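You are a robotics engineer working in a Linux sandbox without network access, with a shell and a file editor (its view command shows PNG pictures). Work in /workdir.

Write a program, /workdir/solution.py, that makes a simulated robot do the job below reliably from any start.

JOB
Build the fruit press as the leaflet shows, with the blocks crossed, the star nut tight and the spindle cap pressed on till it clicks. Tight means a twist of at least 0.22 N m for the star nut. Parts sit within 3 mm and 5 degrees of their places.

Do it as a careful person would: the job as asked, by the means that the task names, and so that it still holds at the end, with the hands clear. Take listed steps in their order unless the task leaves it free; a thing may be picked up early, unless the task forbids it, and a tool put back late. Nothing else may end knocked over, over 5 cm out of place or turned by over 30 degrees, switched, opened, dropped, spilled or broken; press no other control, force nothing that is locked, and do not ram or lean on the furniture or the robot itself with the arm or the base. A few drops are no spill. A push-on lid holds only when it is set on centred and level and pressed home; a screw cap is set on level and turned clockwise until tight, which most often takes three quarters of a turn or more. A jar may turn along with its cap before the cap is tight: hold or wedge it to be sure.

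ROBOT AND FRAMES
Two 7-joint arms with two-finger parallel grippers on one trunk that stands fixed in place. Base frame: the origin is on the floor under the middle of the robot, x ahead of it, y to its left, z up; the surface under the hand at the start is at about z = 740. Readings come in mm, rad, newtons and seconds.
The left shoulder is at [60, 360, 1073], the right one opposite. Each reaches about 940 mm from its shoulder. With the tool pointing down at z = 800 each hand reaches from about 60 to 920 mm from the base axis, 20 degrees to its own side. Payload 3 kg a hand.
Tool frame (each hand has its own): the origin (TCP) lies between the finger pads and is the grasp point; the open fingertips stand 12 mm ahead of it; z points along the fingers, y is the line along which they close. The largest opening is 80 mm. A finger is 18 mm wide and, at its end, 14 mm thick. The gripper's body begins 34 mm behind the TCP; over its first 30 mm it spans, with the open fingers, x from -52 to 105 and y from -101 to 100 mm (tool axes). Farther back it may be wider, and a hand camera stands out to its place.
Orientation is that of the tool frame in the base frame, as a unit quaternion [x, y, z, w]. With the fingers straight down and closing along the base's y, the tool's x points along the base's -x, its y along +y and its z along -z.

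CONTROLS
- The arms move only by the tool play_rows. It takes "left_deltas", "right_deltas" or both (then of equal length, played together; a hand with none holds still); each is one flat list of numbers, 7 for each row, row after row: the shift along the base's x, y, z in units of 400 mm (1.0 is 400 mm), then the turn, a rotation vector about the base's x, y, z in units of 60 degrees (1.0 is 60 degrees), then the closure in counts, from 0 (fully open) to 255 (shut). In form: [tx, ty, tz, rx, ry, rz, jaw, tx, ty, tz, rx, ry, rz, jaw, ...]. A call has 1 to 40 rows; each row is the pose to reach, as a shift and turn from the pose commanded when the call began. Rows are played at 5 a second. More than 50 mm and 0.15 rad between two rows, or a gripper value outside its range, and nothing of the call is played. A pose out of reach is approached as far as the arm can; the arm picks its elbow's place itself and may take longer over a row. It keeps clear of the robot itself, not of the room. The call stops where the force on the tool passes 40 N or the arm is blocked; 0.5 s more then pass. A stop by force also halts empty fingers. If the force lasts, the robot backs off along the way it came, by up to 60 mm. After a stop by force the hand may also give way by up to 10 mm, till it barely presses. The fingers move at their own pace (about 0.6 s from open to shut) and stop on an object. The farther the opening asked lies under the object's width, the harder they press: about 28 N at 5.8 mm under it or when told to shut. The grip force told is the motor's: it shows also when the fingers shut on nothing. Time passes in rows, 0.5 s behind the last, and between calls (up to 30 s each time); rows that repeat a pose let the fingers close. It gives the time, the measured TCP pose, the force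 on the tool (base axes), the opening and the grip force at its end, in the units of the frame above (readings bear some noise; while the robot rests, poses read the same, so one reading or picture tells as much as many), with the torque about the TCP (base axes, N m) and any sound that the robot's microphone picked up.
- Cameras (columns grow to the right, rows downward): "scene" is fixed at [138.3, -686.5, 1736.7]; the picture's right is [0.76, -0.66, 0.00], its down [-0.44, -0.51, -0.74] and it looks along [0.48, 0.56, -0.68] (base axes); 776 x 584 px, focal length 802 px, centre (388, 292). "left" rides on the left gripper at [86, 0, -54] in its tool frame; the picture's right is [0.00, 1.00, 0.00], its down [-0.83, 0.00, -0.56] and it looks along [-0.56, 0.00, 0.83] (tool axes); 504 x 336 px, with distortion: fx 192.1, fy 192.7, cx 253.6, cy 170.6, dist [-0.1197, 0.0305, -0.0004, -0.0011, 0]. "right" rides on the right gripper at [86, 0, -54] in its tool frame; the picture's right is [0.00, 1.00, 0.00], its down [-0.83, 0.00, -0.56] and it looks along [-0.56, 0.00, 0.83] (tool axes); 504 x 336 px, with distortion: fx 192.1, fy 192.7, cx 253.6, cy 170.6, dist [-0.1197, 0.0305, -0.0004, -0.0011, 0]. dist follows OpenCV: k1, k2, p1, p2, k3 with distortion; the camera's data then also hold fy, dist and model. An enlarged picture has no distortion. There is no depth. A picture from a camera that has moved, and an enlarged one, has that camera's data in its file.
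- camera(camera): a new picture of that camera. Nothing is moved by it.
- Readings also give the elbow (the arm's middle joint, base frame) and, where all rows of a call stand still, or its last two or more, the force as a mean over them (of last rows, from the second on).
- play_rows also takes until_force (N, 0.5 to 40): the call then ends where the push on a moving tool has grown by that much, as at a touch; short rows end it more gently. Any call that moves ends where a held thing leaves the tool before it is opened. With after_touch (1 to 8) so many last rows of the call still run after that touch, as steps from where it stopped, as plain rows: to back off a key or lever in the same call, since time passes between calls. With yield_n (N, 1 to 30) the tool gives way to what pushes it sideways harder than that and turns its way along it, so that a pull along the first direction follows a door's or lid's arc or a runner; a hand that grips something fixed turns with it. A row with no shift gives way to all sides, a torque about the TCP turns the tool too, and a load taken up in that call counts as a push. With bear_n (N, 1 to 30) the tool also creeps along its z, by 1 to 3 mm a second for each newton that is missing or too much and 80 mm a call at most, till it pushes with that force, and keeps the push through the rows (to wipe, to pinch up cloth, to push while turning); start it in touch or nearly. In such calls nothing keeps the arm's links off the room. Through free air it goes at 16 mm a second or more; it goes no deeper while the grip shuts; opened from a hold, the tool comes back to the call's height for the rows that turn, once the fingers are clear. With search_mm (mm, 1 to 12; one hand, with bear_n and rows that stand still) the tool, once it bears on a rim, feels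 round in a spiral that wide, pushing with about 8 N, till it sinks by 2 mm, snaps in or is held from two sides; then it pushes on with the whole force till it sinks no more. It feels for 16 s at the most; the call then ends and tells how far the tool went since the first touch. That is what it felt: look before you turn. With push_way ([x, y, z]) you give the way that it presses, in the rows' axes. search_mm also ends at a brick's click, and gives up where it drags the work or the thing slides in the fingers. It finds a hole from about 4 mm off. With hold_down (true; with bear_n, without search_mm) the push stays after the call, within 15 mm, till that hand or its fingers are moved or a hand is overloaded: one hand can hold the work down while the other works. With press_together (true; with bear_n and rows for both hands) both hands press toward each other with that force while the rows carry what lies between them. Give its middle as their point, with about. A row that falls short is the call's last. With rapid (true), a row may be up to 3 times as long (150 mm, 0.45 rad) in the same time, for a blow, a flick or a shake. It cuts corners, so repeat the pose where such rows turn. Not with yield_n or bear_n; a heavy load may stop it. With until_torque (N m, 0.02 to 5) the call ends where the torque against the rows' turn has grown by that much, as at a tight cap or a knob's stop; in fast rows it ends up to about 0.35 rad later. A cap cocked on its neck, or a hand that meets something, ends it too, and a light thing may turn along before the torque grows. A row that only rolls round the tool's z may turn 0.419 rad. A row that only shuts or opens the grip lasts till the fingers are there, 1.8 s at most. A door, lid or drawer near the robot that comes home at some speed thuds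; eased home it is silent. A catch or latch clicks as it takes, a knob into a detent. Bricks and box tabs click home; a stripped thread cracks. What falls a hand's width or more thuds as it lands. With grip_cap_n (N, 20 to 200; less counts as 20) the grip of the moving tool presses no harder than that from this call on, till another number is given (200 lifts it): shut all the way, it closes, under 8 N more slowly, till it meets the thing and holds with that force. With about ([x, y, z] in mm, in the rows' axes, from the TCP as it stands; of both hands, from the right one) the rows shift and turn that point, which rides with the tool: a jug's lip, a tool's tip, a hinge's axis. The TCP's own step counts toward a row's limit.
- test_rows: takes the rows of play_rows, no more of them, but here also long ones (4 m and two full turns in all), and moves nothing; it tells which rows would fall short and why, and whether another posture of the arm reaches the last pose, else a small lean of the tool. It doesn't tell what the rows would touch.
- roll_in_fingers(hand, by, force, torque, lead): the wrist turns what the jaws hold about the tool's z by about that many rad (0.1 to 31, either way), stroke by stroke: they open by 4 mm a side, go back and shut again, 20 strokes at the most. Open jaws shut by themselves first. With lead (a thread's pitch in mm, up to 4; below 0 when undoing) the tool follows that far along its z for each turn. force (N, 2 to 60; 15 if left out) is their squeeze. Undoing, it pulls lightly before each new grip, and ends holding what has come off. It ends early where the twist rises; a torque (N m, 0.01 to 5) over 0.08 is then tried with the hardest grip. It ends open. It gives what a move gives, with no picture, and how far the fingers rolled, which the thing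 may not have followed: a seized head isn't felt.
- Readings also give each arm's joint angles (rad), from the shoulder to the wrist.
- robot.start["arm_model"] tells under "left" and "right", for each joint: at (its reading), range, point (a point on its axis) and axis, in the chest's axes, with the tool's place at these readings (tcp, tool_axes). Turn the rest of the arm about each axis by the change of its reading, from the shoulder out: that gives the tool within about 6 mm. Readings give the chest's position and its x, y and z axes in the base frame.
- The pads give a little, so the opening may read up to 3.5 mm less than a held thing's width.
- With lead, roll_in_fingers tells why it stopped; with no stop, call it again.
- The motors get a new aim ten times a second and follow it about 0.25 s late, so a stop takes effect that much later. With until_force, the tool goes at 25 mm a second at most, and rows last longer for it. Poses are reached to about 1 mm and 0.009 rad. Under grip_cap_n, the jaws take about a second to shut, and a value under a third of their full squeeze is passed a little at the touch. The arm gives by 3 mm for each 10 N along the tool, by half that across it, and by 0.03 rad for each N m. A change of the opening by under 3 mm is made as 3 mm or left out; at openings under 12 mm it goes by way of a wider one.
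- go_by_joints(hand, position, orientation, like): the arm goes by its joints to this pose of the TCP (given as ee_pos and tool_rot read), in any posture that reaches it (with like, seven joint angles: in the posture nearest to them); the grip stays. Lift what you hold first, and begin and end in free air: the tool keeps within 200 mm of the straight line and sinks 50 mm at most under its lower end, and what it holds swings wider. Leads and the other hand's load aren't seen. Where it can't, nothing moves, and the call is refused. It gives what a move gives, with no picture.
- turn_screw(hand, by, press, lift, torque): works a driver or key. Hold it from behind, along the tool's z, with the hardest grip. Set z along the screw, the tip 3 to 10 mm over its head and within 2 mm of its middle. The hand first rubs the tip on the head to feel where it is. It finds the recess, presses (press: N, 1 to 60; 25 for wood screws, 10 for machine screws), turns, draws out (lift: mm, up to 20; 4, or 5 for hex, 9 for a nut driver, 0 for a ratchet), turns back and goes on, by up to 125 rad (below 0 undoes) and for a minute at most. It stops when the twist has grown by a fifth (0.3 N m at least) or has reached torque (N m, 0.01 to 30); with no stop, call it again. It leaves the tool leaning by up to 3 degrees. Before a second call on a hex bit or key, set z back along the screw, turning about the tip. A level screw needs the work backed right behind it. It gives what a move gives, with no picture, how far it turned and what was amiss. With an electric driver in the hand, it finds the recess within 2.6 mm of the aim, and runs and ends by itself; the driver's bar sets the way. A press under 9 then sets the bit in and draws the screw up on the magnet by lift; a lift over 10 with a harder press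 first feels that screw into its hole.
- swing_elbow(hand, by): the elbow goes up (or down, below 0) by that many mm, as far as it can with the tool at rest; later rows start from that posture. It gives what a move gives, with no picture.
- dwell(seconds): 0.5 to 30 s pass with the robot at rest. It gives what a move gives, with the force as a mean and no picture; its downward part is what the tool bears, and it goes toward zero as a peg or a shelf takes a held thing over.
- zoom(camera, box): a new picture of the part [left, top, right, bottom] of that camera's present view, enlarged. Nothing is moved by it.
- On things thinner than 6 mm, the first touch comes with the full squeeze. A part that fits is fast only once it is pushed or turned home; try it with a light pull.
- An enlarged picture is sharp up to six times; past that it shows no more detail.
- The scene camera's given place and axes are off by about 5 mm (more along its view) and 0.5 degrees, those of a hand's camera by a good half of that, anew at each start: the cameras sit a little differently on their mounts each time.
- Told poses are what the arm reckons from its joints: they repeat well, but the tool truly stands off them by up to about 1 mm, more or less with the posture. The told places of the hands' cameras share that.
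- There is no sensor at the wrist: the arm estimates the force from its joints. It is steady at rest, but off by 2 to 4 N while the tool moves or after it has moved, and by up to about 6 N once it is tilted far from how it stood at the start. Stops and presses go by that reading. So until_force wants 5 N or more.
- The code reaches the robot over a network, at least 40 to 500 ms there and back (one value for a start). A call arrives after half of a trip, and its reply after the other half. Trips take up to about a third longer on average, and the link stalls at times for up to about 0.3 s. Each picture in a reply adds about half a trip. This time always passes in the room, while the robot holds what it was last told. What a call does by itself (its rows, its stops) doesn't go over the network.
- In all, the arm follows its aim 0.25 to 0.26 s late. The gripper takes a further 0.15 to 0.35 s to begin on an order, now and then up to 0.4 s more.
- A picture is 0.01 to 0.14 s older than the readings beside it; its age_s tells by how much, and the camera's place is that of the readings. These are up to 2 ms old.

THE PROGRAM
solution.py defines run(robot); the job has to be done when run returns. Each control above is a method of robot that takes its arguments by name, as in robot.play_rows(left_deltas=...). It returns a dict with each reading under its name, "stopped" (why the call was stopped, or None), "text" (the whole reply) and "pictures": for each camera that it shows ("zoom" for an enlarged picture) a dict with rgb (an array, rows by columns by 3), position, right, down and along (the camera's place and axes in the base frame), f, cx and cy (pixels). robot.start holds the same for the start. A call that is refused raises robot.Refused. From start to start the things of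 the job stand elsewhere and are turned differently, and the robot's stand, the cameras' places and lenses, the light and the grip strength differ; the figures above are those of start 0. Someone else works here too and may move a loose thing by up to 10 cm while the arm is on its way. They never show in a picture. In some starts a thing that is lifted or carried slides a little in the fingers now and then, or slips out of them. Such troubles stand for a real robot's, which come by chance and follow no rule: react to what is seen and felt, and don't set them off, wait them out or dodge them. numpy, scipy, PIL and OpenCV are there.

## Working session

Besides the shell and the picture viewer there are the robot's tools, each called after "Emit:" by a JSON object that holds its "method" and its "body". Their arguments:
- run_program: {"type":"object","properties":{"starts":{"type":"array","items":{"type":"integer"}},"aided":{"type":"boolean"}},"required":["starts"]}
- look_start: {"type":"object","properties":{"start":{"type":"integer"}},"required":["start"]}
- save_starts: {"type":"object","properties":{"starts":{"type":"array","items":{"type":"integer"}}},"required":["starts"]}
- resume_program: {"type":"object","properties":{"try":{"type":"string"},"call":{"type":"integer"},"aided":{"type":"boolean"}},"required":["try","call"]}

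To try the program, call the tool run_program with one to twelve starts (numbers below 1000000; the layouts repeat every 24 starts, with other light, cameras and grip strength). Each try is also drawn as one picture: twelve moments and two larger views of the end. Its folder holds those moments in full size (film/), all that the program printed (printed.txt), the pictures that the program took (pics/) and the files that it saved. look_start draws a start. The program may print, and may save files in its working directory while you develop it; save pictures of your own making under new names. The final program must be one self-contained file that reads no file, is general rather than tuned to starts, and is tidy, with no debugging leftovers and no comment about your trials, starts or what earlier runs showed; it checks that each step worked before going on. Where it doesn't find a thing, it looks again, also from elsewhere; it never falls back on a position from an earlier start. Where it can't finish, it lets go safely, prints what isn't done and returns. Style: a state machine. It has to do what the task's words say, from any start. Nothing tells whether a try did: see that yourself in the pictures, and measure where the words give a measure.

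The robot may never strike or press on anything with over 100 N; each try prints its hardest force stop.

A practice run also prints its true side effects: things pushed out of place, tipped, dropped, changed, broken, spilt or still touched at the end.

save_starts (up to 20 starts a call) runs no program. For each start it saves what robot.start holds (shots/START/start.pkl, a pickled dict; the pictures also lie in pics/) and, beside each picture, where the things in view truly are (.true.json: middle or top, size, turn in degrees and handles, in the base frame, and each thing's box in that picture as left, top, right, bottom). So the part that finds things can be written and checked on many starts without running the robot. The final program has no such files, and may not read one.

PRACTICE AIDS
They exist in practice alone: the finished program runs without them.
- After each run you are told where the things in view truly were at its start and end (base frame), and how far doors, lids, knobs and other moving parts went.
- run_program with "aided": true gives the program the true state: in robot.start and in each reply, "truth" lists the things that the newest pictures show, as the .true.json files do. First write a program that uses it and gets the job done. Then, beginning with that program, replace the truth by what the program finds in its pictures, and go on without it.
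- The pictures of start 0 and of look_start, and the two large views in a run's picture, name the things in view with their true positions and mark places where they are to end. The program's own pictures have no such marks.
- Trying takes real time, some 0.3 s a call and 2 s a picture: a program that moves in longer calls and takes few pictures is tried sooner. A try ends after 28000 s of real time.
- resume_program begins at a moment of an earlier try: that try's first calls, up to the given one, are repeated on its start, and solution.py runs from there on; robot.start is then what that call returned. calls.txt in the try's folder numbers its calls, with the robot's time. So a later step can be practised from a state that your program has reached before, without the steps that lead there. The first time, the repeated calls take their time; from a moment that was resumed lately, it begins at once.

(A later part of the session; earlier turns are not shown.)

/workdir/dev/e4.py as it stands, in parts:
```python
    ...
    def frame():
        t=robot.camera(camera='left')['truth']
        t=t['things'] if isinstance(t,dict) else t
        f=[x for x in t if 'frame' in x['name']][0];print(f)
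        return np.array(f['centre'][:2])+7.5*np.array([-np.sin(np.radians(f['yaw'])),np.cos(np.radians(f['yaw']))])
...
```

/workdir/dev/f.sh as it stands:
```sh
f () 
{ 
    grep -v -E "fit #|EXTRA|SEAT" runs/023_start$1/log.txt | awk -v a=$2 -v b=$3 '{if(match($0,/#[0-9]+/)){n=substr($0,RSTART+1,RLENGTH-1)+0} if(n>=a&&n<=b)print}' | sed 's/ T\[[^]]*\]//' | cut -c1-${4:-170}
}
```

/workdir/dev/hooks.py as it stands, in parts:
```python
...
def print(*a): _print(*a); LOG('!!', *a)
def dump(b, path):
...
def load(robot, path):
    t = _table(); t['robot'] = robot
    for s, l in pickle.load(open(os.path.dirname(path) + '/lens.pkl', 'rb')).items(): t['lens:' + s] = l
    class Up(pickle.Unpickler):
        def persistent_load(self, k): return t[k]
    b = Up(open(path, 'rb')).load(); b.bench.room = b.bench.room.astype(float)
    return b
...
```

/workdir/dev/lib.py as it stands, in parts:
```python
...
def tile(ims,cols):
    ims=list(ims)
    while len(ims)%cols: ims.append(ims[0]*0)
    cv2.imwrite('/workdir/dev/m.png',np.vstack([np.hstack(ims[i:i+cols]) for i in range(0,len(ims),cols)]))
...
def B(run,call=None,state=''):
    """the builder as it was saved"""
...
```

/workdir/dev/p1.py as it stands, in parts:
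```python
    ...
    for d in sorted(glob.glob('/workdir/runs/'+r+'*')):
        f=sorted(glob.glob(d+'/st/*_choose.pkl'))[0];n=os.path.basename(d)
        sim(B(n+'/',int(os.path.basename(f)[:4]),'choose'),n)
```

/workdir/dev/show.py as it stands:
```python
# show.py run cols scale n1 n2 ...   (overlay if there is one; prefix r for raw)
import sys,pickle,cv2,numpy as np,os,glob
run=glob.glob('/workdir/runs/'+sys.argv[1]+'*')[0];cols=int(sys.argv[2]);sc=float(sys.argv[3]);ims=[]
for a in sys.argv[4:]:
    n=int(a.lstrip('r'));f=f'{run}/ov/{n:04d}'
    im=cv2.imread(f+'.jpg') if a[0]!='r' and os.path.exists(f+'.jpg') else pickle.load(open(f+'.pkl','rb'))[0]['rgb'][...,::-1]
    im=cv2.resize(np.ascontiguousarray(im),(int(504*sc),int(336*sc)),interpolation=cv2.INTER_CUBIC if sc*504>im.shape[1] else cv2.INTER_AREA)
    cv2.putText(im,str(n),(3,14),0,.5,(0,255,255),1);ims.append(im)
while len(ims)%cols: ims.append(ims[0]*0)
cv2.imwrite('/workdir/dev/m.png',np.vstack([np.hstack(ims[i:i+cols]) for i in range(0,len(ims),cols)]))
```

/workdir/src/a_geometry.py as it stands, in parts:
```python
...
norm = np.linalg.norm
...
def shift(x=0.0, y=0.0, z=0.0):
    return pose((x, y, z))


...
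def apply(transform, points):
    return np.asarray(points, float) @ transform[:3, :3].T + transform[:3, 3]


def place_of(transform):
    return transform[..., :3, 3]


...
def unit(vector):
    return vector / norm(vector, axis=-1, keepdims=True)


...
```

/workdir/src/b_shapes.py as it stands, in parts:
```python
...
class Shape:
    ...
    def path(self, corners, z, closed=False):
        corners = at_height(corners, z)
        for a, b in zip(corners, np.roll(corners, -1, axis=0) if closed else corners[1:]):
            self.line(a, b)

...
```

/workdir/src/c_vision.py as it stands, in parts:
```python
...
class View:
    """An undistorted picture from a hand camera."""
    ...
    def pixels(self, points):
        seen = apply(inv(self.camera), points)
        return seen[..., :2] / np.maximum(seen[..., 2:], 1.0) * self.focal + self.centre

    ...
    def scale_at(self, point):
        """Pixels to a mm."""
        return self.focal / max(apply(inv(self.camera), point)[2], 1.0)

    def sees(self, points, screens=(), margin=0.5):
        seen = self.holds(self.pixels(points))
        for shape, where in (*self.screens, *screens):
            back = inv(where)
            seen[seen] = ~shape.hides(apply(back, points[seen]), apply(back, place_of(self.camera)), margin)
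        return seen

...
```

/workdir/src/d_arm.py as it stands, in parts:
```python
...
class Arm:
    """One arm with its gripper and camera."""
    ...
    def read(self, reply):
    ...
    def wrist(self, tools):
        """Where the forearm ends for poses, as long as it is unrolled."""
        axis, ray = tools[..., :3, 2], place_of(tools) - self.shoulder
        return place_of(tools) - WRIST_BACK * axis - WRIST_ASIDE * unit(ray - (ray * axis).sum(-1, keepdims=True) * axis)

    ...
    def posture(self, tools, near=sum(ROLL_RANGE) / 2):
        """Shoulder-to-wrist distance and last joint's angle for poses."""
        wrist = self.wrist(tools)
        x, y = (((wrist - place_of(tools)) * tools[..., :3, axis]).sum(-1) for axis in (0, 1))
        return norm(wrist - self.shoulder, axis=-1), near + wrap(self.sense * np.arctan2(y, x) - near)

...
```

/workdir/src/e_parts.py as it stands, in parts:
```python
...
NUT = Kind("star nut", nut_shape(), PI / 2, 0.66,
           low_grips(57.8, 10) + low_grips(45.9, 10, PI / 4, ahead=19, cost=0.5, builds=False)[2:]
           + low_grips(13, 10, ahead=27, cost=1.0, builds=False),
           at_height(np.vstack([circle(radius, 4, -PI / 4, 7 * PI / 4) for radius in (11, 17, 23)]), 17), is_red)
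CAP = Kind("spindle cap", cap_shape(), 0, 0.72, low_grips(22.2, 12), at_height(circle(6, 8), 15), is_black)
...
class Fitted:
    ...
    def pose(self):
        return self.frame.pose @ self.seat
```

View /workdir/runs/023_start29/film.png

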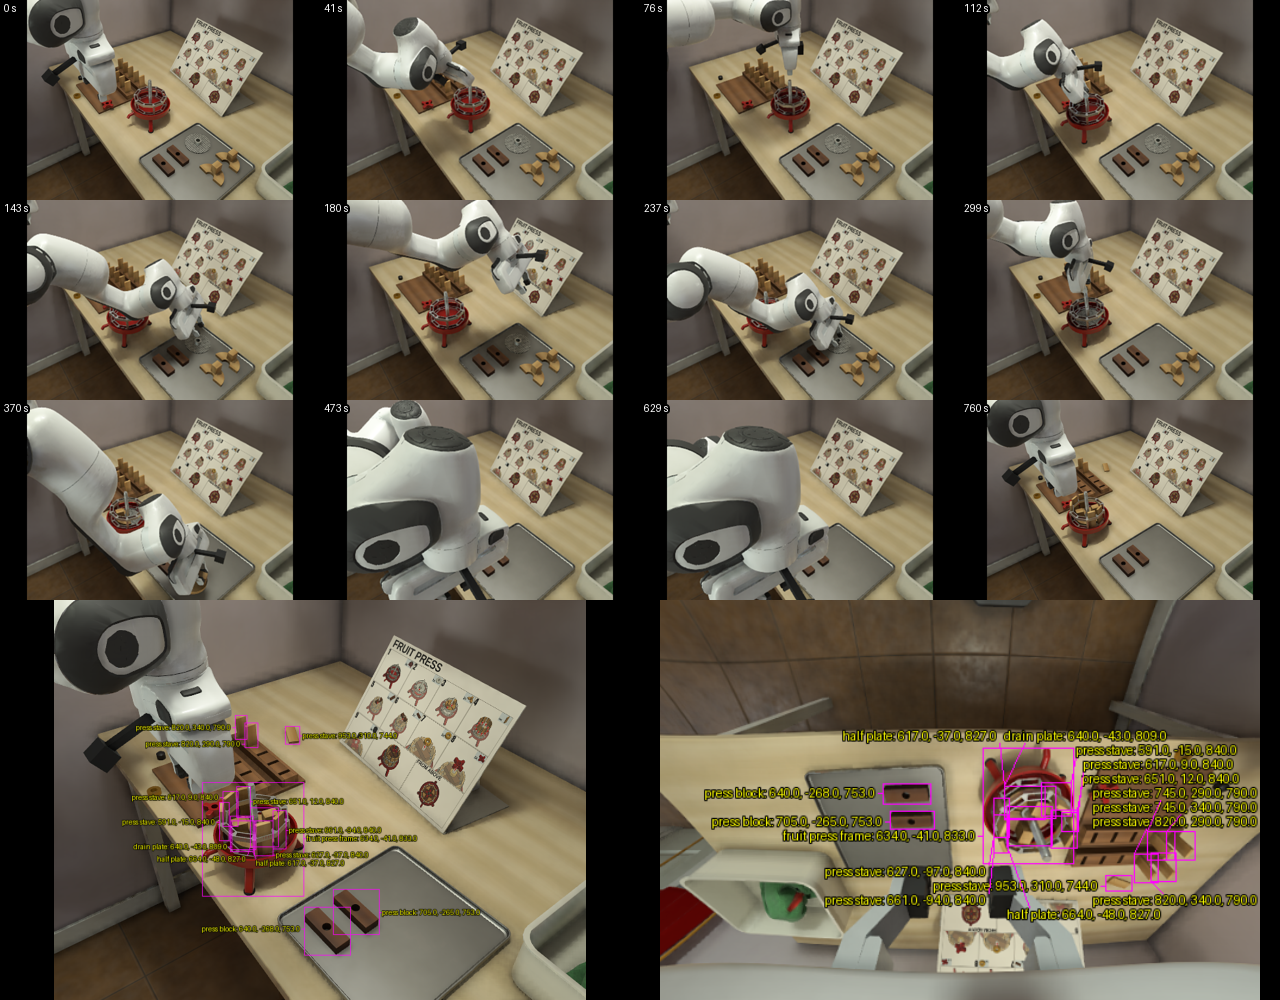

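```bash
cd /workdir; python - <<'EOF'
import pickle,numpy as np
np.set_printoptions(suppress=True,precision=3,linewidth=200)
s=pickle.load(open('shots/0/start.pkl','rb'))
for side in ('left','right'):
    m=s['arm_model'][side]
    for k,v in m.items(): print(side,k,np.array(v).tolist())
print(s['left_elbow'],s['right_elbow'])
EOF
ls runs/023_start29/film; head -5 runs/023_start29/calls.txt
```

```text
left at [-0.2234, -0.40527, 0.04869, 2.55359, 0.02077, 0.9917, -0.19513]
left range [[-2.86234, 2.86234], [-1.72788, 1.72788], [-2.86234, 2.86234], [0.10472, 3.03687], [-2.86234, 2.86234], [-0.57596, 3.12414], [-3.64774, 2.07694]]
left point [[60.0, 360.0, 0.0], [60.0, 360.0, 0.0], [-61.5, 332.4, 290.4], [13.3, 345.3, 322.9], [373.7, 413.1, 182.2], [373.7, 413.1, 182.2], [460.2, 429.9, 75.3]]
left axis [[0.0, 0.0, -1.0], [-0.2215, 0.9752, 0.0], [0.3844, 0.0873, -0.919], [-0.1776, 0.9839, 0.0192], [-0.8224, -0.1591, 0.5462], [-0.1888, 0.982, 0.0018], [-0.0009, -0.002, 1.0]]
left slides [False, False, False, False, False, False, False]
left tcp [460.3, 430.1, -24.7]
left tool_axes [[-1.0, 0.0052, -0.0009], [0.0052, 1.0, 0.002], [0.0009, 0.002, -1.0]]
right at [0.4002, 0.14591, 0.08482, 1.72945, -0.01274, 1.26693, 0.48834]
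right range [[-2.86234, 2.86234], [-1.72788, 1.72788], [-2.86234, 2.86234], [0.10472, 3.03687], [-2.86234, 2.86234], [-0.57596, 3.12414], [-3.64774, 2.07694]]
right point [[60.0, -360.0, 0.0], [60.0, -360.0, 0.0], [102.3, -342.1, 312.6], [174.5, -304.0, 300.7], [520.5, -121.6, 264.4], [520.5, -121.6, 264.4], [598.2, -80.3, 157.4]]
right axis [[0.0, 0.0, 1.0], [-0.3895, 0.921, 0.0], [0.1339, 0.0566, 0.9894], [-0.4653, 0.8851, 0.0123], [0.8428, 0.4473, -0.2994], [-0.4688, 0.8833, 0.0001], [-0.0002, 0.0, -1.0]]
right slides [False, False, False, False, False, False, False]
right tcp [598.1, -80.3, 57.4]
right tool_axes [[-1.0, 0.0004, 0.0002], [0.0004, 1.0, 0.0], [-0.0002, 0.0, -1.0]]
[12.9, 345.1, 1396.0] [174.0, -304.1, 1373.8]
00_0s.png
01_41s.png
02_76s.png
03_112s.png
04_143s.png
05_180s.png
06_237s.png
07_299s.png
08_370s.png
09_473s.png
10_629s.png
11_760s.png
1 3.5 s play_rows
2 8.8 s play_rows
3 10.1 s play_rows
4 10.2 s zoom
5 12.9 s play_rows
```

```bash
cd /workdir; python - <<'EOF'
import cv2,numpy as np,glob
fs=['runs/023_start29/film/04_143s.png','runs/023_start29/film/08_370s.png']+sorted(glob.glob('runs/023_start33/film/0[37]*.png'))
ims=[cv2.imread(f) for f in fs];print([i.shape for i in ims])
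cv2.imwrite('dev/m.png',np.vstack([np.hstack(ims[:2]),np.hstack(ims[2:])]))
EOF
```

```text
[(400, 640, 3), (400, 640, 3), (400, 640, 3), (400, 640, 3)]
```

View /workdir/dev/m.png

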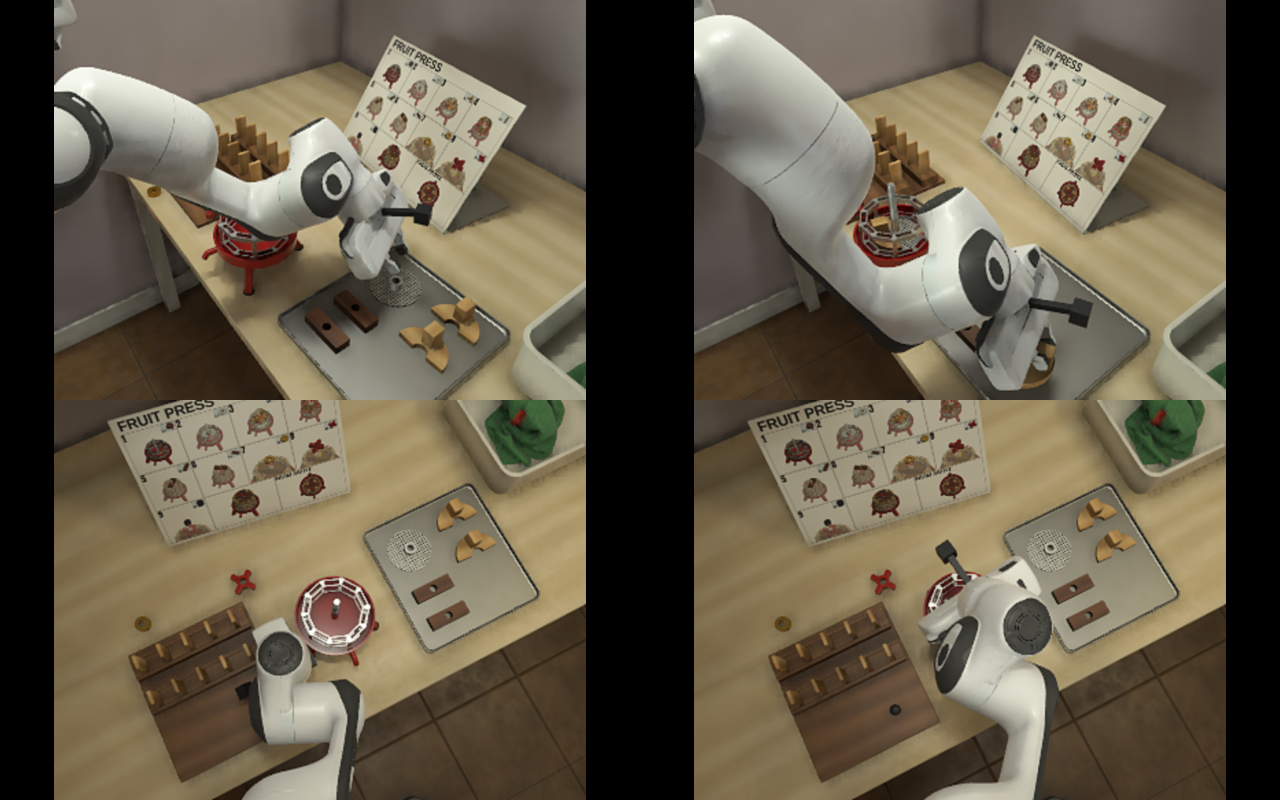

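```bash
cd /workdir; cat > dev/k1.py <<'EOF'
exec(open('/workdir/dev/lib.py').read())
S=pickle.load(open('/workdir/shots/0/start.pkl','rb'))
def fk(side,q):
    m=S['arm_model'][side];T=np.eye(4);pts=[];axs=[]
    for at,p,a,x in zip(m['at'],m['point'],m['axis'],q):
        pts.append(apply(T,p)+(0,0,1073));axs.append(T[:3,:3]@a)
        T=T@shift(*p)@pose(rotvec=np.array(a)*(x-at))@shift(*-np.array(p))
    return np.array(pts),np.array(axs)
if __name__=='__main__':
  rows=[]
  for d in sorted(glob.glob('/workdir/runs/023_*')):
    for f in sorted(glob.glob(d+'/st/0*_[iv][ne][sr]*.pkl')):
        n=os.path.basename(f);b=B(os.path.basename(d)+'/',int(n[:4]),n[5:-4]);a=b.job.arm;q=a.reply[a.side+'_joint angles']
        rows.append((d[-2:],n,b.job.thing.kind.name,a.side,a.tool,q,b.bench.frame.pose))
  pickle.dump(rows,open('/workdir/dev/post.pkl','wb'))
EOF
export OMP_NUM_THREADS=1 OPENBLAS_NUM_THREADS=1; python dev/k1.py; cat > dev/t.py <<'EOF'
__name__='x';exec(open('/workdir/dev/k1.py').read())
class Rb: start=S
A={s:Arm(Rb,s) for s in('left','right')};R=[]
for d,n,k,side,T,q,F in pickle.load(open('/workdir/dev/post.pkl','rb')):
    a=A[side];p,ax=fk(side,q);W=p[5];a6=-a.sense*ax[5];w=a.wrist(T);z=T[:3,2];m6=a.sense*unit(np.cross(place_of(T)-a.shoulder,z))
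    lean=np.degrees(np.arccos(-z[2]));st,roll=a.posture(T)
    R.append((lean,roll,q[6],q[4],q[5],st,norm(W-a.shoulder),*(W-w)*(1,a.sense,1),*(W+75*a6-w-75*m6)*(1,a.sense,1),np.degrees(np.arcsin(m6[2])),np.degrees(np.arcsin(a6[2])),p[3][1]*a.sense,p[3][2]))
R=np.array(R);print('lean roll q7 q5 q6 | stretch true | dW | dBulge | tilt model,true | elbow y z')
for lo,hi in((30,50),(10,30)):
  for r0 in np.arange(-4,2.5,.5):
    s=R[(R[:,0]>lo)&(R[:,0]<hi)&(R[:,1]>r0)&(R[:,1]<=r0+.5)]
    if len(s): print(len(s),s[:,:5].mean(0).round(1),s[:,5:].mean(0).round().astype(int),'sd',s[:,10:13].std(0).round(),'min dz',s[:,12].min().round(),'Ey max',s[:,15].max().round())
EOF
python dev/t.py; for s in 24 25 26 27 28 29 30 31 32 34 35; do echo $s $(grep ' l rows' runs/023_start$s/log.txt | grep -o 'E\[[^]]*\]' | tr -d 'E[]' | awk '{print $2"/"$1}' | sort -n | tail -4) R $(grep ' r rows' runs/023_start$s/log.txt | grep -o 'E\[[^]]*\]' | tr -d 'E[]' | awk '{print $2"/"$1}' | sort -n | head -2); done
```

```text
lean roll q7 q5 q6 | stretch true | dW | dBulge | tilt model,true | elbow y z
8 [37.8 -3.6 -3.1 -0.5 -0.2] [ 483  492   14   37   -2  -36  -92   15  -15   -2  381 1285] sd [27. 22.  9.] min dz -1.0 Ey max 516.0
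87 [38.1 -3.2 -2.7 -0.5 -0.1] [ 513  525   16   34    9  -18  -95   -3   -3  -12  368 1271] sd [29. 40. 13.] min dz -22.0 Ey max 506.0
48 [38.  -2.8 -2.  -0.9 -0.1] [ 528  551   37   44   30  -32  -55  -24   12  -31  287 1260] sd [14. 36. 10.] min dz -48.0 Ey max 421.0
16 [38.  -2.4 -1.5 -1.2  0.2] [ 506  535   55   23   43  -46  -22  -34   26  -37  210 1282] sd [17. 15. 13.] min dz -61.0 Ey max 320.0
45 [38.  -1.7 -1.2 -0.8  0.7] [ 569  581   28   16   26  -69  -43  -62   37  -35  200 1254] sd [ 8. 17.  9.] min dz -84.0 Ey max 283.0
19 [38.  -1.3 -1.  -0.4  1.1] [ 579  583   15   11   13  -79  -67  -70   36  -31  165 1267] sd [ 5. 17.  9.] min dz -87.0 Ey max 231.0
15 [38.  -0.7 -0.7 -0.2  1.5] [ 655  655    5    5    4  -83 -100  -55   24  -22  159 1212] sd [ 9. 13.  9.] min dz -74.0 Ey max 199.0
1 [37.9  0.4  0.   0.7  1.8] [ 650  656    0  -34    4   -2 -180   21  -13   -1  213 1201] sd [0. 0. 0.] min dz 21.0 Ey max 213.0
3 [38.1  1.5  1.1  0.7  1.2] [ 661  667   -3  -22   18  -23 -139  107  -38   34  232 1202] sd [7. 3. 1.] min dz 105.0 Ey max 236.0
3 [37.8  2.   1.3  1.1  0.7] [ 569  586    3  -40   33   10 -153  120  -35   36  238 1267] sd [17.  2.  5.] min dz 116.0 Ey max 268.0
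1 [37.7  2.   1.3  1.3  0.8] [ 585  606    2  -46   37    6 -159  123  -34   36  175 1248] sd [0. 0. 0.] min dz 123.0 Ey max 175.0
1 [28.1 -3.2 -3.  -0.4  0.5] [ 698  698    0   16    1   -7 -133   -3    0   -4  397 1089] sd [0. 0. 0.] min dz -3.0 Ey max 397.0
3 [28.1 -2.7 -2.6 -0.3  0.4] [ 675  678    2   13    5   -7 -130  -28   11  -15  379 1121] sd [ 9. 25.  8.] min dz -39.0 Ey max 460.0
21 [17.9 -2.4 -2.  -0.6  0.5] [ 545  552   23   19   10  -79  -75  -28   13  -16  235 1279] sd [18. 26.  6.] min dz -37.0 Ey max 390.0
26 [16.  -1.7 -1.6 -0.2  0.8] [ 568  570    5    6    4  -74 -108  -37   16  -15  213 1288] sd [32. 24.  6.] min dz -55.0 Ey max 358.0
25 [21.8 -1.2 -1.  -0.3  1. ] [ 588  590    8   10    6  -65 -107  -42   20  -18  230 1258] sd [25. 20.  7.] min dz -58.0 Ey max 371.0
8 [25.  -0.8 -0.7 -0.3  1.4] [ 675  676    8    8    5  -92  -93  -40   18  -16  164 1205] sd [5. 7. 2.] min dz -43.0 Ey max 210.0
5 [15.1 -0.1 -0.2  0.2  1.2] [ 637  638    1   -5    0   10 -154   -6    2   -3  344 1202] sd [13. 16.  6.] min dz -14.0 Ey max 468.0
10 [15.1  0.2  0.1  0.2  1.2] [ 657  658    0   -9    2  -14 -157    6   -2    1  294 1196] sd [12.  5.  5.] min dz 1.0 Ey max 352.0
21 [16.4  0.7  0.5  0.4  1.3] [ 641  644   -1  -17    4  -37 -151   28  -11    8  221 1228] sd [56. 15.  6.] min dz 21.0 Ey max 312.0
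6 [15.1  1.1  0.8  0.5  0.9] [ 559  565    4  -27    7   23 -170   38  -13   10  299 1272] sd [9. 3. 1.] min dz 37.0 Ey max 324.0
4 [25.9  1.7  1.2  0.9  0.7] [ 568  581    8  -39   20   32 -167   82  -26   23  270 1236] sd [11.  8.  2.] min dz 80.0 Ey max 301.0
24 473/329 473/336 473/336 522/-40 R -444/-34 -418/-30
25 548/185 553/-36 553/184 561/-37 R -520/-41 -519/-37
26 419/-8 434/-35 436/-34 503/-39 R -482/-38 -423/-34
27 464/-37 521/-4 535/-23 535/0 R -492/-42 -429/74
28 460/303 461/272 463/283 464/313 R -426/-32 -426/-33
29 362/287 369/107 373/110 374/-23 R -484/-38 -425/-32
30 521/284 527/263 529/265 531/277 R -509/-40 -509/-43
31 424/290 426/-32 540/9 574/-35 R -482/-41 -424/-34
32 460/370 460/370 467/363 469/346 R -514/-39 -512/-40
34 426/194 426/320 427/51 433/-21 R -553/-25 -540/41
35 465/320 468/318 470/326 470/326 R -560/-37 -483/-41
```

```bash
cd /workdir; . dev/f.sh; f 33 40 74 150; for s in 28 31 26 27; do grep -A4 -m1 "== SET_DOWN" runs/023_start$s/log.txt | sed 's/ T\[[^]]*\]//' | cut -c1-130; done
```

```text
  #40 t124 l rows 5  -> [640.9, 180.0, 811.4] F[-2.3, 0.6, -1.6] w34.2 g0 E[ 280  259 1293]  
== CHOOSE #41 t124 cpu55
== PICK #41 t124 cpu55 frame left grip 2 (732.3 -44.6 741.2|0.0 -0.0 -92.0) -> (632.2 -43.9 742.0|0.0 0.0 -100.0) cost 0.0
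  #42 t131 l rows 25  -> [732.7, -45.1, 967.0] F[-0.2, 1.6, -0.9] w44.4 g0 E[ 284  212 1259]  
  #44 t136 l rows 3  -> [732.7, -44.0, 945.6] F[-0.2, 0.7, -0.5] w44.4 g0 E[ 288  209 1251]  
  #46 t140 l rows 11 {'until_force': 8} -> [732.4, -44.2, 906.4] F[-1.0, 0.9, -0.5] w44.4 g0 E[ 296  204 1236]  
  #48 t142 l rows 3  -> [732.2, -44.3, 906.4] F[-0.3, 1.6, -0.8] w13.8 g21 E[ 296  204 1236]  
  #49 t144 l rows 5  -> [733.9, -42.7, 927.7] F[1.7, 3.9, -16.9] w13.5 g21 E[ 292  207 1244]  
== SET_DOWN #49 t144 cpu60
  #50 t145 l rows 6  -> [723.2, -45.1, 955.1] F[-0.3, 0.4, -0.7] w0.0 g14 E[ 282  213 1263] row 3 (left hand): the held thing left the tool; the comma
!! set_down: the left arm stopped on its way: stopped in row 3 (left hand): the held thing left the tool; the commanded pose is now the measured one
== RECOVER #50 t145 cpu60
  #51 t147 l rows 3  -> [723.3, -45.4, 955.4] F[-0.2, 0.5, -0.6] w43.5 g0 E[ 282  213 1263]  
  #52 t149 l rows 5  -> [723.5, -44.9, 1009.5] F[-0.4, 0.2, -1.9] w43.5 g0 E[ 271  221 1279]  
== CHOOSE #52 t149 cpu60
== PICK #52 t149 cpu60 frame left grip 2 (731.9 -44.8 741.9|0.0 -0.0 -92.1) -> (632.2 -43.9 742.0|-0.0 0.0 -100.0) cost 0.0
  #53 t150 l rows 3  -> [731.9, -44.3, 967.0] F[-0.2, 2.2, -2.1] w43.5 g0 E[ 284  213 1260]  
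  #55 t156 l rows 3  -> [735.7, -42.7, 946.1] F[-1.0, 0.8, -0.7] w43.5 g0 E[ 290  204 1244]  
  #57 t157 l rows 2  -> [735.1, -43.7, 946.3] F[-0.3, 1.1, -0.6] w43.5 g0 E[ 290  203 1244]  
  #58 t160 l rows 11 {'until_force': 8} -> [735.0, -43.6, 906.4] F[-2.1, 0.3, 1.0] w43.5 g0 E[ 297  198 1228]  
  #60 t162 l rows 3  -> [735.0, -43.4, 906.5] F[-2.5, 0.4, 1.4] w13.8 g20 E[ 297  198 1228]  
  #61 t164 l rows 5  -> [734.6, -44.1, 942.7] F[-0.5, 2.3, 2.2] w0.0 g15 E[ 290  203 1243]  
== SET_DOWN #61 t164 cpu65
  #62 t165 l rows 6  -> [734.9, -44.6, 941.0] F[-0.3, 1.4, -0.9] w0.0 g16 E[ 291  203 1242] row 1 (left hand): the held thing left the tool; the comma
!! set_down: the left arm stopped on its way: stopped in row 1 (left hand): the held thing left the tool; the commanded pose is now the measured one
== RECOVER #62 t165 cpu65
  #63 t167 l rows 3  -> [734.8, -44.4, 940.6] F[-0.5, 1.5, -0.7] w44.4 g0 E[ 291  203 1242]  
  #64 t169 l rows 6  -> [734.5, -44.5, 1009.3] F[-1.1, -0.3, -1.2] w44.4 g0 E[ 279  211 1264]  
== CHOOSE #64 t169 cpu65
== PICK #64 t169 cpu65 frame left grip 2 (734.4 -43.8 742.1|0.0 -0.0 -85.4) -> (632.2 -43.9 742.0|0.0 -0.0 -100.0) cost 0.0
  #65 t170 l rows 3  -> [734.9, -43.8, 967.3] F[-0.6, 2.3, -0.6] w44.4 g0 E[ 287  207 1251]  
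  #67 t175 l rows 3  -> [737.9, -39.4, 946.2] F[-1.8, 0.9, -0.4] w44.4 g0 E[ 292  200 1239]  
  #69 t179 l rows 11 {'until_force': 8} -> [738.0, -40.1, 906.1] F[-1.2, 0.2, 0.3] w44.4 g0 E[ 300  195 1221]  
  #71 t181 l rows 3  -> [737.9, -39.8, 906.2] F[-2.6, 1.9, 0.4] w13.8 g20 E[ 299  195 1222]  
  #72 t182 l rows 5  -> [740.1, -37.5, 927.8] F[-1.6, 2.5, -16.7] w12.9 g19 E[ 297  198 1230]  
== SET_DOWN #72 t182 cpu69
  #73 t184 l rows 6  -> [732.4, -40.3, 955.0] F[-1.2, 1.1, -0.4] w0.0 g15 E[ 288  203 1246] row 3 (left hand): the held thing left the tool; the comma
!! set_down: the left arm stopped on its way: stopped in row 3 (left hand): the held thing left the tool; the commanded pose is now the measured one
== RECOVER #73 t184 cpu69
  #74 t186 l rows 3  -> [732.6, -40.0, 955.4] F[-2.6, 1.5, -0.6] w44.1 g0 E[ 288  203 1246]  
== SET_DOWN #32 t111 cpu54
  #33 t113 l rows 6  -> [630.7, 59.4, 950.8] F[0.5, 0.0, -25.7] w13.4 g23 E[ 227  243 1328]  
  #34 t115 l rows 2  -> [630.5, 58.8, 929.4] F[-0.8, -1.1, -27.1] w13.4 g23 E[ 234  239 1321]  
  #35 t118 l rows 21 {'until_force': 20} -> [630.7, 58.5, 918.5] F[-3.2, -1.2, -22.0] w13.4 g23 E[ 238  236 1317] row 11 (left han
  #36 t121 l rows 3  -> [630.9, 58.8, 917.2] F[-0.8, 1.2, -0.9] w44.5 g0 E[ 239  236 1316]  
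== SET_DOWN #33 t121 cpu56
  #34 t124 l rows 6  -> [629.5, 36.3, 950.9] F[1.5, 1.1, -22.4] w13.5 g29 E[ 229  234 1323]  
  #35 t126 l rows 2  -> [629.6, 34.8, 929.4] F[2.0, 0.9, -22.5] w13.5 g29 E[ 236  229 1315]  
  #36 t130 l rows 21 {'until_force': 20} -> [628.6, 33.6, 907.7] F[0.5, 0.2, -17.1] w13.5 g29 E[ 242  224 1307] row 17 (left hand)
  #37 t133 l rows 3  -> [628.4, 35.5, 906.1] F[1.6, 0.7, 1.6] w44.5 g0 E[ 243  224 1307]  
== SET_DOWN #32 t103 cpu53
  #33 t106 r rows 7  -> [624.4, -32.2, 950.0] F[-1.7, 0.3, -22.0] w13.7 g30 E[ 198 -221 1334]  
  #34 t107 r rows 2  -> [625.3, -31.8, 928.4] F[-0.9, 1.6, -22.6] w13.7 g30 E[ 205 -213 1326]  
  #35 t111 r rows 20 {'until_force': 20} -> [625.7, -32.1, 906.5] F[-2.5, 0.4, -18.1] w13.7 g30 E[ 212 -206 1318] row 17 (right ha
  #36 t113 r rows 3  -> [625.1, -31.4, 905.4] F[-0.3, 1.6, 1.8] w43.7 g0 E[ 213 -206 1317]  
== SET_DOWN #33 t108 cpu55
  #34 t111 l rows 9  -> [641.3, 180.5, 800.6] F[-2.0, 1.9, -1.1] w30.4 g44 E[ 292  297 1294]  
  #35 t112 l rows 2  -> [640.7, 179.2, 787.5] F[-1.5, 0.8, -1.4] w30.4 g45 E[ 298  292 1286]  
    fit #36 washer 1.00/109 (640.2 179.3 771.8|0.3 -0.2 -15.4) d [0.1 0.1 0.1] [ 0.2  0.  -0. ]
    fit #36 washer 1.00/109 (640.3 179.3 771.8|0.4 -0.2 -15.4) d [0.1 0.1 0.2] [ 0.2  0.1 -0. ]
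```

```bash
cd /workdir; . dev/f.sh; f 27 528 552 150; grep -E "fit #5(3[0-9]|4[0-3])" runs/023_start27/log.txt | awk '!s[$2$3]++' | cut -c1-150;  grep -E "fit #40[5-9]" runs/023_start25/log.txt | cut -c1-150; grep -A3 "== PICK #403" runs/023_start25/log.txt | cut -c1-200;  grep found runs/023_start25/log.txt | head -3 | cut -c1-400; python dev/show.py 023_start27 2 1.2 r542 r544 542 544
```

```text
  #528 t1058 r rows 3  -> [635.6, -41.9, 912.4] F[-0.4, 0.7, -0.3] w60.1 g0 E[ 236 -212 1305]  
== CHOOSE #528 t1058 cpu166
== PICK #528 t1058 cpu167 spindle cap right grip 2 (544.4 235.1 742.0|-0.0 0.0 0.0) -> (-0.0 0.0 178.0|0.0 -0.0 60.0) cost 0.3
  #529 t1061 r rows 11  -> [542.5, 235.5, 952.4] F[-1.1, 0.9, -1.4] w34.0 g0 E[ 185 -106 1236]  
  #530 t1063 r rows 5  -> [543.8, 235.1, 818.1] F[-1.9, 1.2, -2.9] w34.0 g0 E[ 199  -83 1176]  
  #532 t1064 r rows 3  -> [545.4, 229.9, 780.2] F[1.0, 0.2, -1.3] w34.0 g0 E[ 203  -78 1156]  
  #534 t1066 r rows 6 {'until_force': 8} -> [546.1, 230.6, 760.8] F[-0.4, 0.6, -1.1] w34.0 g0 E[ 206  -76 1142]  
  #536 t1067 r rows 2  -> [545.4, 229.6, 761.1] F[-0.2, 1.7, -1.1] w34.0 g0 E[ 206  -76 1143]  
  #537 t1068 r rows 2  -> [545.3, 231.2, 760.9] F[-0.2, 1.0, -0.6] w34.0 g0 E[ 206  -76 1142]  
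  #538 t1069 r rows 2  -> [545.5, 229.8, 760.9] F[-1.1, 0.9, -1.1] w34.0 g0 E[ 206  -76 1142]  
  #539 t1071 r rows 3  -> [545.6, 229.8, 760.8] F[-1.1, 1.1, -1.0] w21.0 g45 E[ 206  -76 1142]  
  #540 t1072 r rows 5  -> [545.8, 229.9, 786.6] F[0.4, 1.3, -1.0] w21.0 g45 E[ 203  -79 1160]  
== INSERT #540 t1072 cpu167
  #541 t1077 r rows 15  -> [636.4, -40.9, 965.1] F[-0.8, 1.5, -1.0] w21.0 g45 E[ 192 -179 1310]  
  #543 t1079 r rows 5  -> [634.8, -41.6, 946.2] F[-1.3, 0.7, 1.7] w21.0 g45 E[ 195 -174 1305]  
  #545 t1081 r rows 10 {'until_force': 9} -> [635.1, -41.3, 946.4] F[-0.6, 0.8, -0.1] w21.0 g45 E[ 195 -175 1306] row 7 (right hand): the force on the
!! insert: the spindle cap doesn't go in
== RECOVER #545 t1081 cpu168
  #546 t1083 r rows 6  -> [634.7, -42.3, 1009.4] F[-0.3, 0.4, -0.5] w21.0 g44 E[ 185 -195 1325]  
== CHOOSE #546 t1083 cpu168
== INSERT #546 t1083 cpu168
  #547 t1084 r rows 3  -> [635.5, -41.7, 964.5] F[-1.4, -0.4, 0.5] w21.0 g45 E[ 192 -181 1312]  
  #549 t1086 r rows 5  -> [635.5, -41.3, 946.5] F[-1.9, 0.9, 2.2] w21.0 g44 E[ 196 -175 1305]  
  #551 t1088 r rows 10 {'until_force': 9} -> [635.9, -40.9, 946.5] F[-1.7, 0.4, 1.0] w21.0 g45 E[ 197 -176 1305] row 7 (right hand): the force on the 
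!! insert: the spindle cap doesn't go in
== RECOVER #551 t1088 cpu169
  #552 t1090 r rows 6  -> [635.0, -41.9, 1009.3] F[-0.8, 0.9, -1.1] w21.0 g45 E[ 186 -196 1325]  
== CHOOSE #552 t1090 cpu169
== INSERT #552 t1090 cpu169
    fit #531 spindle 0.81/91 (546.5 230.1 744.2|0.0 -0.0 -0.0)
    fit #533 spindle 0.71/91 (546.9 230.0 744.7|0.0 0.0 -0.0)
    fit #535 spindle 0.69/91 (546.8 230.0 745.0|0.0 0.0 -0.0)
    fit #542 frame 0.94/170 (636.5 -41.9 740.1|-0.0 0.0 -99.1)
    fit #542 spindle 0.74/50 (637.3 -40.7 949.1|0.1 0.2 -38.7) d [-0.2  0.2  0.5] [0.  0.1 0. ]
    fit #406 star 0.42/233 (538.0 392.4 730.5|-0.0 -0.0 37.2)
    fit #406 star 0.42/233 (538.0 392.4 730.5|-0.0 -0.0 37.2)
    fit #406 star 0.42/233 (538.2 392.4 730.9|-0.0 -0.0 37.3)
    fit #406 star 0.35/234 (542.1 392.0 741.4|-0.0 -0.0 38.9)
== PICK #403 t836 cpu143 star nut left grip 5 (546.1 393.8 742.0|-0.0 -0.0 41.0) -> (620.0 460.0 750.0|-0.0 -0.0 150.0) cost 1.0
  #404 t840 l rows 11  -> [527.8, 395.7, 953.5] F[0.6, -0.8, 0.3] T[0.3, 0.03, 0.21] w56.4 g0 E[ 100  389 1396]  
  #405 t842 l rows 5  -> [526.0, 395.4, 818.2] F[-0.5, -1.6, 1.9] T[0.47, 0.06, 0.18] w56.4 g0 E[ 227  373 1353]  
    fit #406 star 0.42/233 (538.0 392.4 730.5|-0.0 -0.0 37.2)
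   found [('frame', [742, 119, 742]), ('rack', [767, 387, 750]), ('drain plate', [805, -111, 742]), ('half plate', [734, -238, 742]), ('half plate', [814, -236, 742]), ('block', [637, -114, 742]), ('block', [702, -113, 742]), ('star nut', [546, 394, 742]), ('washer', [670, 280, 750]), ('spindle cap', [861, 478, 742])]
   found [('frame', [611, 95, 740]), ('drain plate', [611, 95, 798]), ('half plate', [611, 95, 802]), ('half plate', [611, 95, 802]), ('block', [611, 95, 851]), ('block', [611, 95, 869]), ('washer', [611, 95, 887]), ('rack', [767, 387, 750]), ('spindle cap', [861, 478, 742]), ('star nut', [543, 393, 742])]
   found [('frame', [611, 95, 740]), ('drain plate', [611, 95, 798]), ('half plate', [611, 95, 802]), ('half plate', [611, 95, 802]), ('block', [611, 95, 851]), ('block', [611, 95, 869]), ('washer', [611, 95, 887]), ('rack', [767, 387, 750]), ('spindle cap', [861, 478, 742]), ('star nut', [542, 393, 742])]
```

View /workdir/dev/m.png

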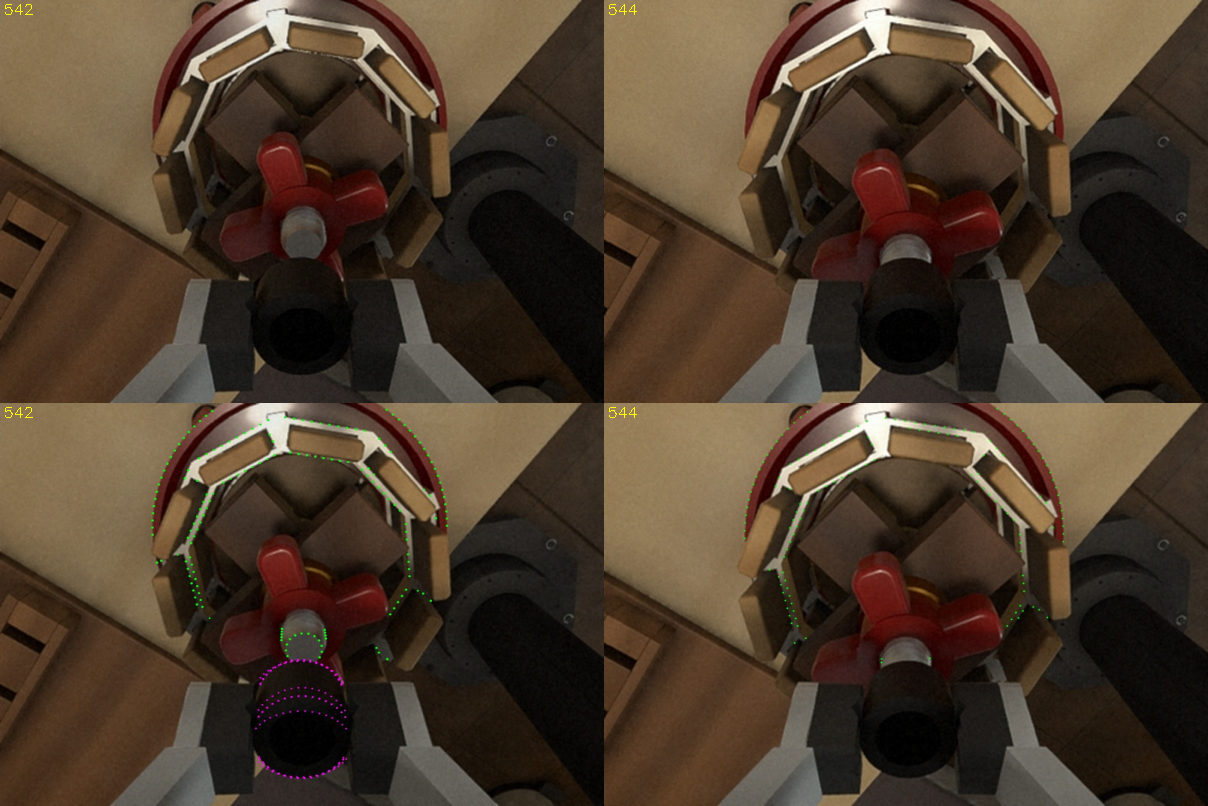

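```bash
cd /workdir; cat > dev/t.py <<'EOF'
exec(open('/workdir/dev/lib.py').read())
ims=[];im2=[]
for d in sorted(glob.glob('runs/023_*')):
    n=os.path.basename(d);f=sorted(glob.glob(d+'/st/*_choose.pkl'))[0];c=int(os.path.basename(f)[:4]);b=B(n+'/',c,'choose')
    vs=[View(*pickle.load(open(p,'rb'))) for p in sorted(glob.glob(d+'/ov/*.pkl')) if int(os.path.basename(p)[:4])<=c]
    for K,L in((CAP,ims),(NUT,im2)):
        t=next(t for t in b.bench.loose if t.kind is K);p=apply(t.pose,(0,0,9))
        v=min([v for v in vs if v.sees(p[None])[0]],key=lambda v:norm(place_of(v.camera)-p));px=v.pixels(p);r=v.scale_at(p)*(20 if K is CAP else 38)
        im=cv2.getRectSubPix(np.ascontiguousarray(v.picture['rgb'][...,::-1]),(int(2*r),int(2*r)),tuple(px));im=cv2.resize(im,(200,200),interpolation=cv2.INTER_CUBIC)
        im=(255*(im/255.)**.6).astype(np.uint8)
        cv2.putText(im,'%s %d,%d'%(n[-2:],*p[:2]),(2,12),0,.45,(0,255,255),1);L.append(im)
print(v.image.shape,v.scale_at(p))
tile(ims+im2,6)
EOF
export OMP_NUM_THREADS=1 OPENBLAS_NUM_THREADS=1; python dev/t.py; cp dev/m.png dev/m2.png; python dev/show.py 023_start25 2 1.2 r406 406; python - <<'EOF'
import json,glob
for s in range(12):
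    o={}
    for f in glob.glob(f'/workdir/shots/{s}/**/*.true.json',recursive=True):
        d=json.load(open(f)); d=d if isinstance(d,list) else d.get('things',d)
        for t in d:
            if any(k in t['name'] for k in('cap','nut','collar')): o[t['name']]={k:v for k,v in t.items() if k not in('name','box')}
    print(s,o)
EOF
```

```text
(332, 504, 3) 0.7685851287654938
0 {}
1 {}
2 {}
3 {}
4 {}
5 {}
6 {}
7 {}
8 {}
9 {}
10 {}
11 {}
```

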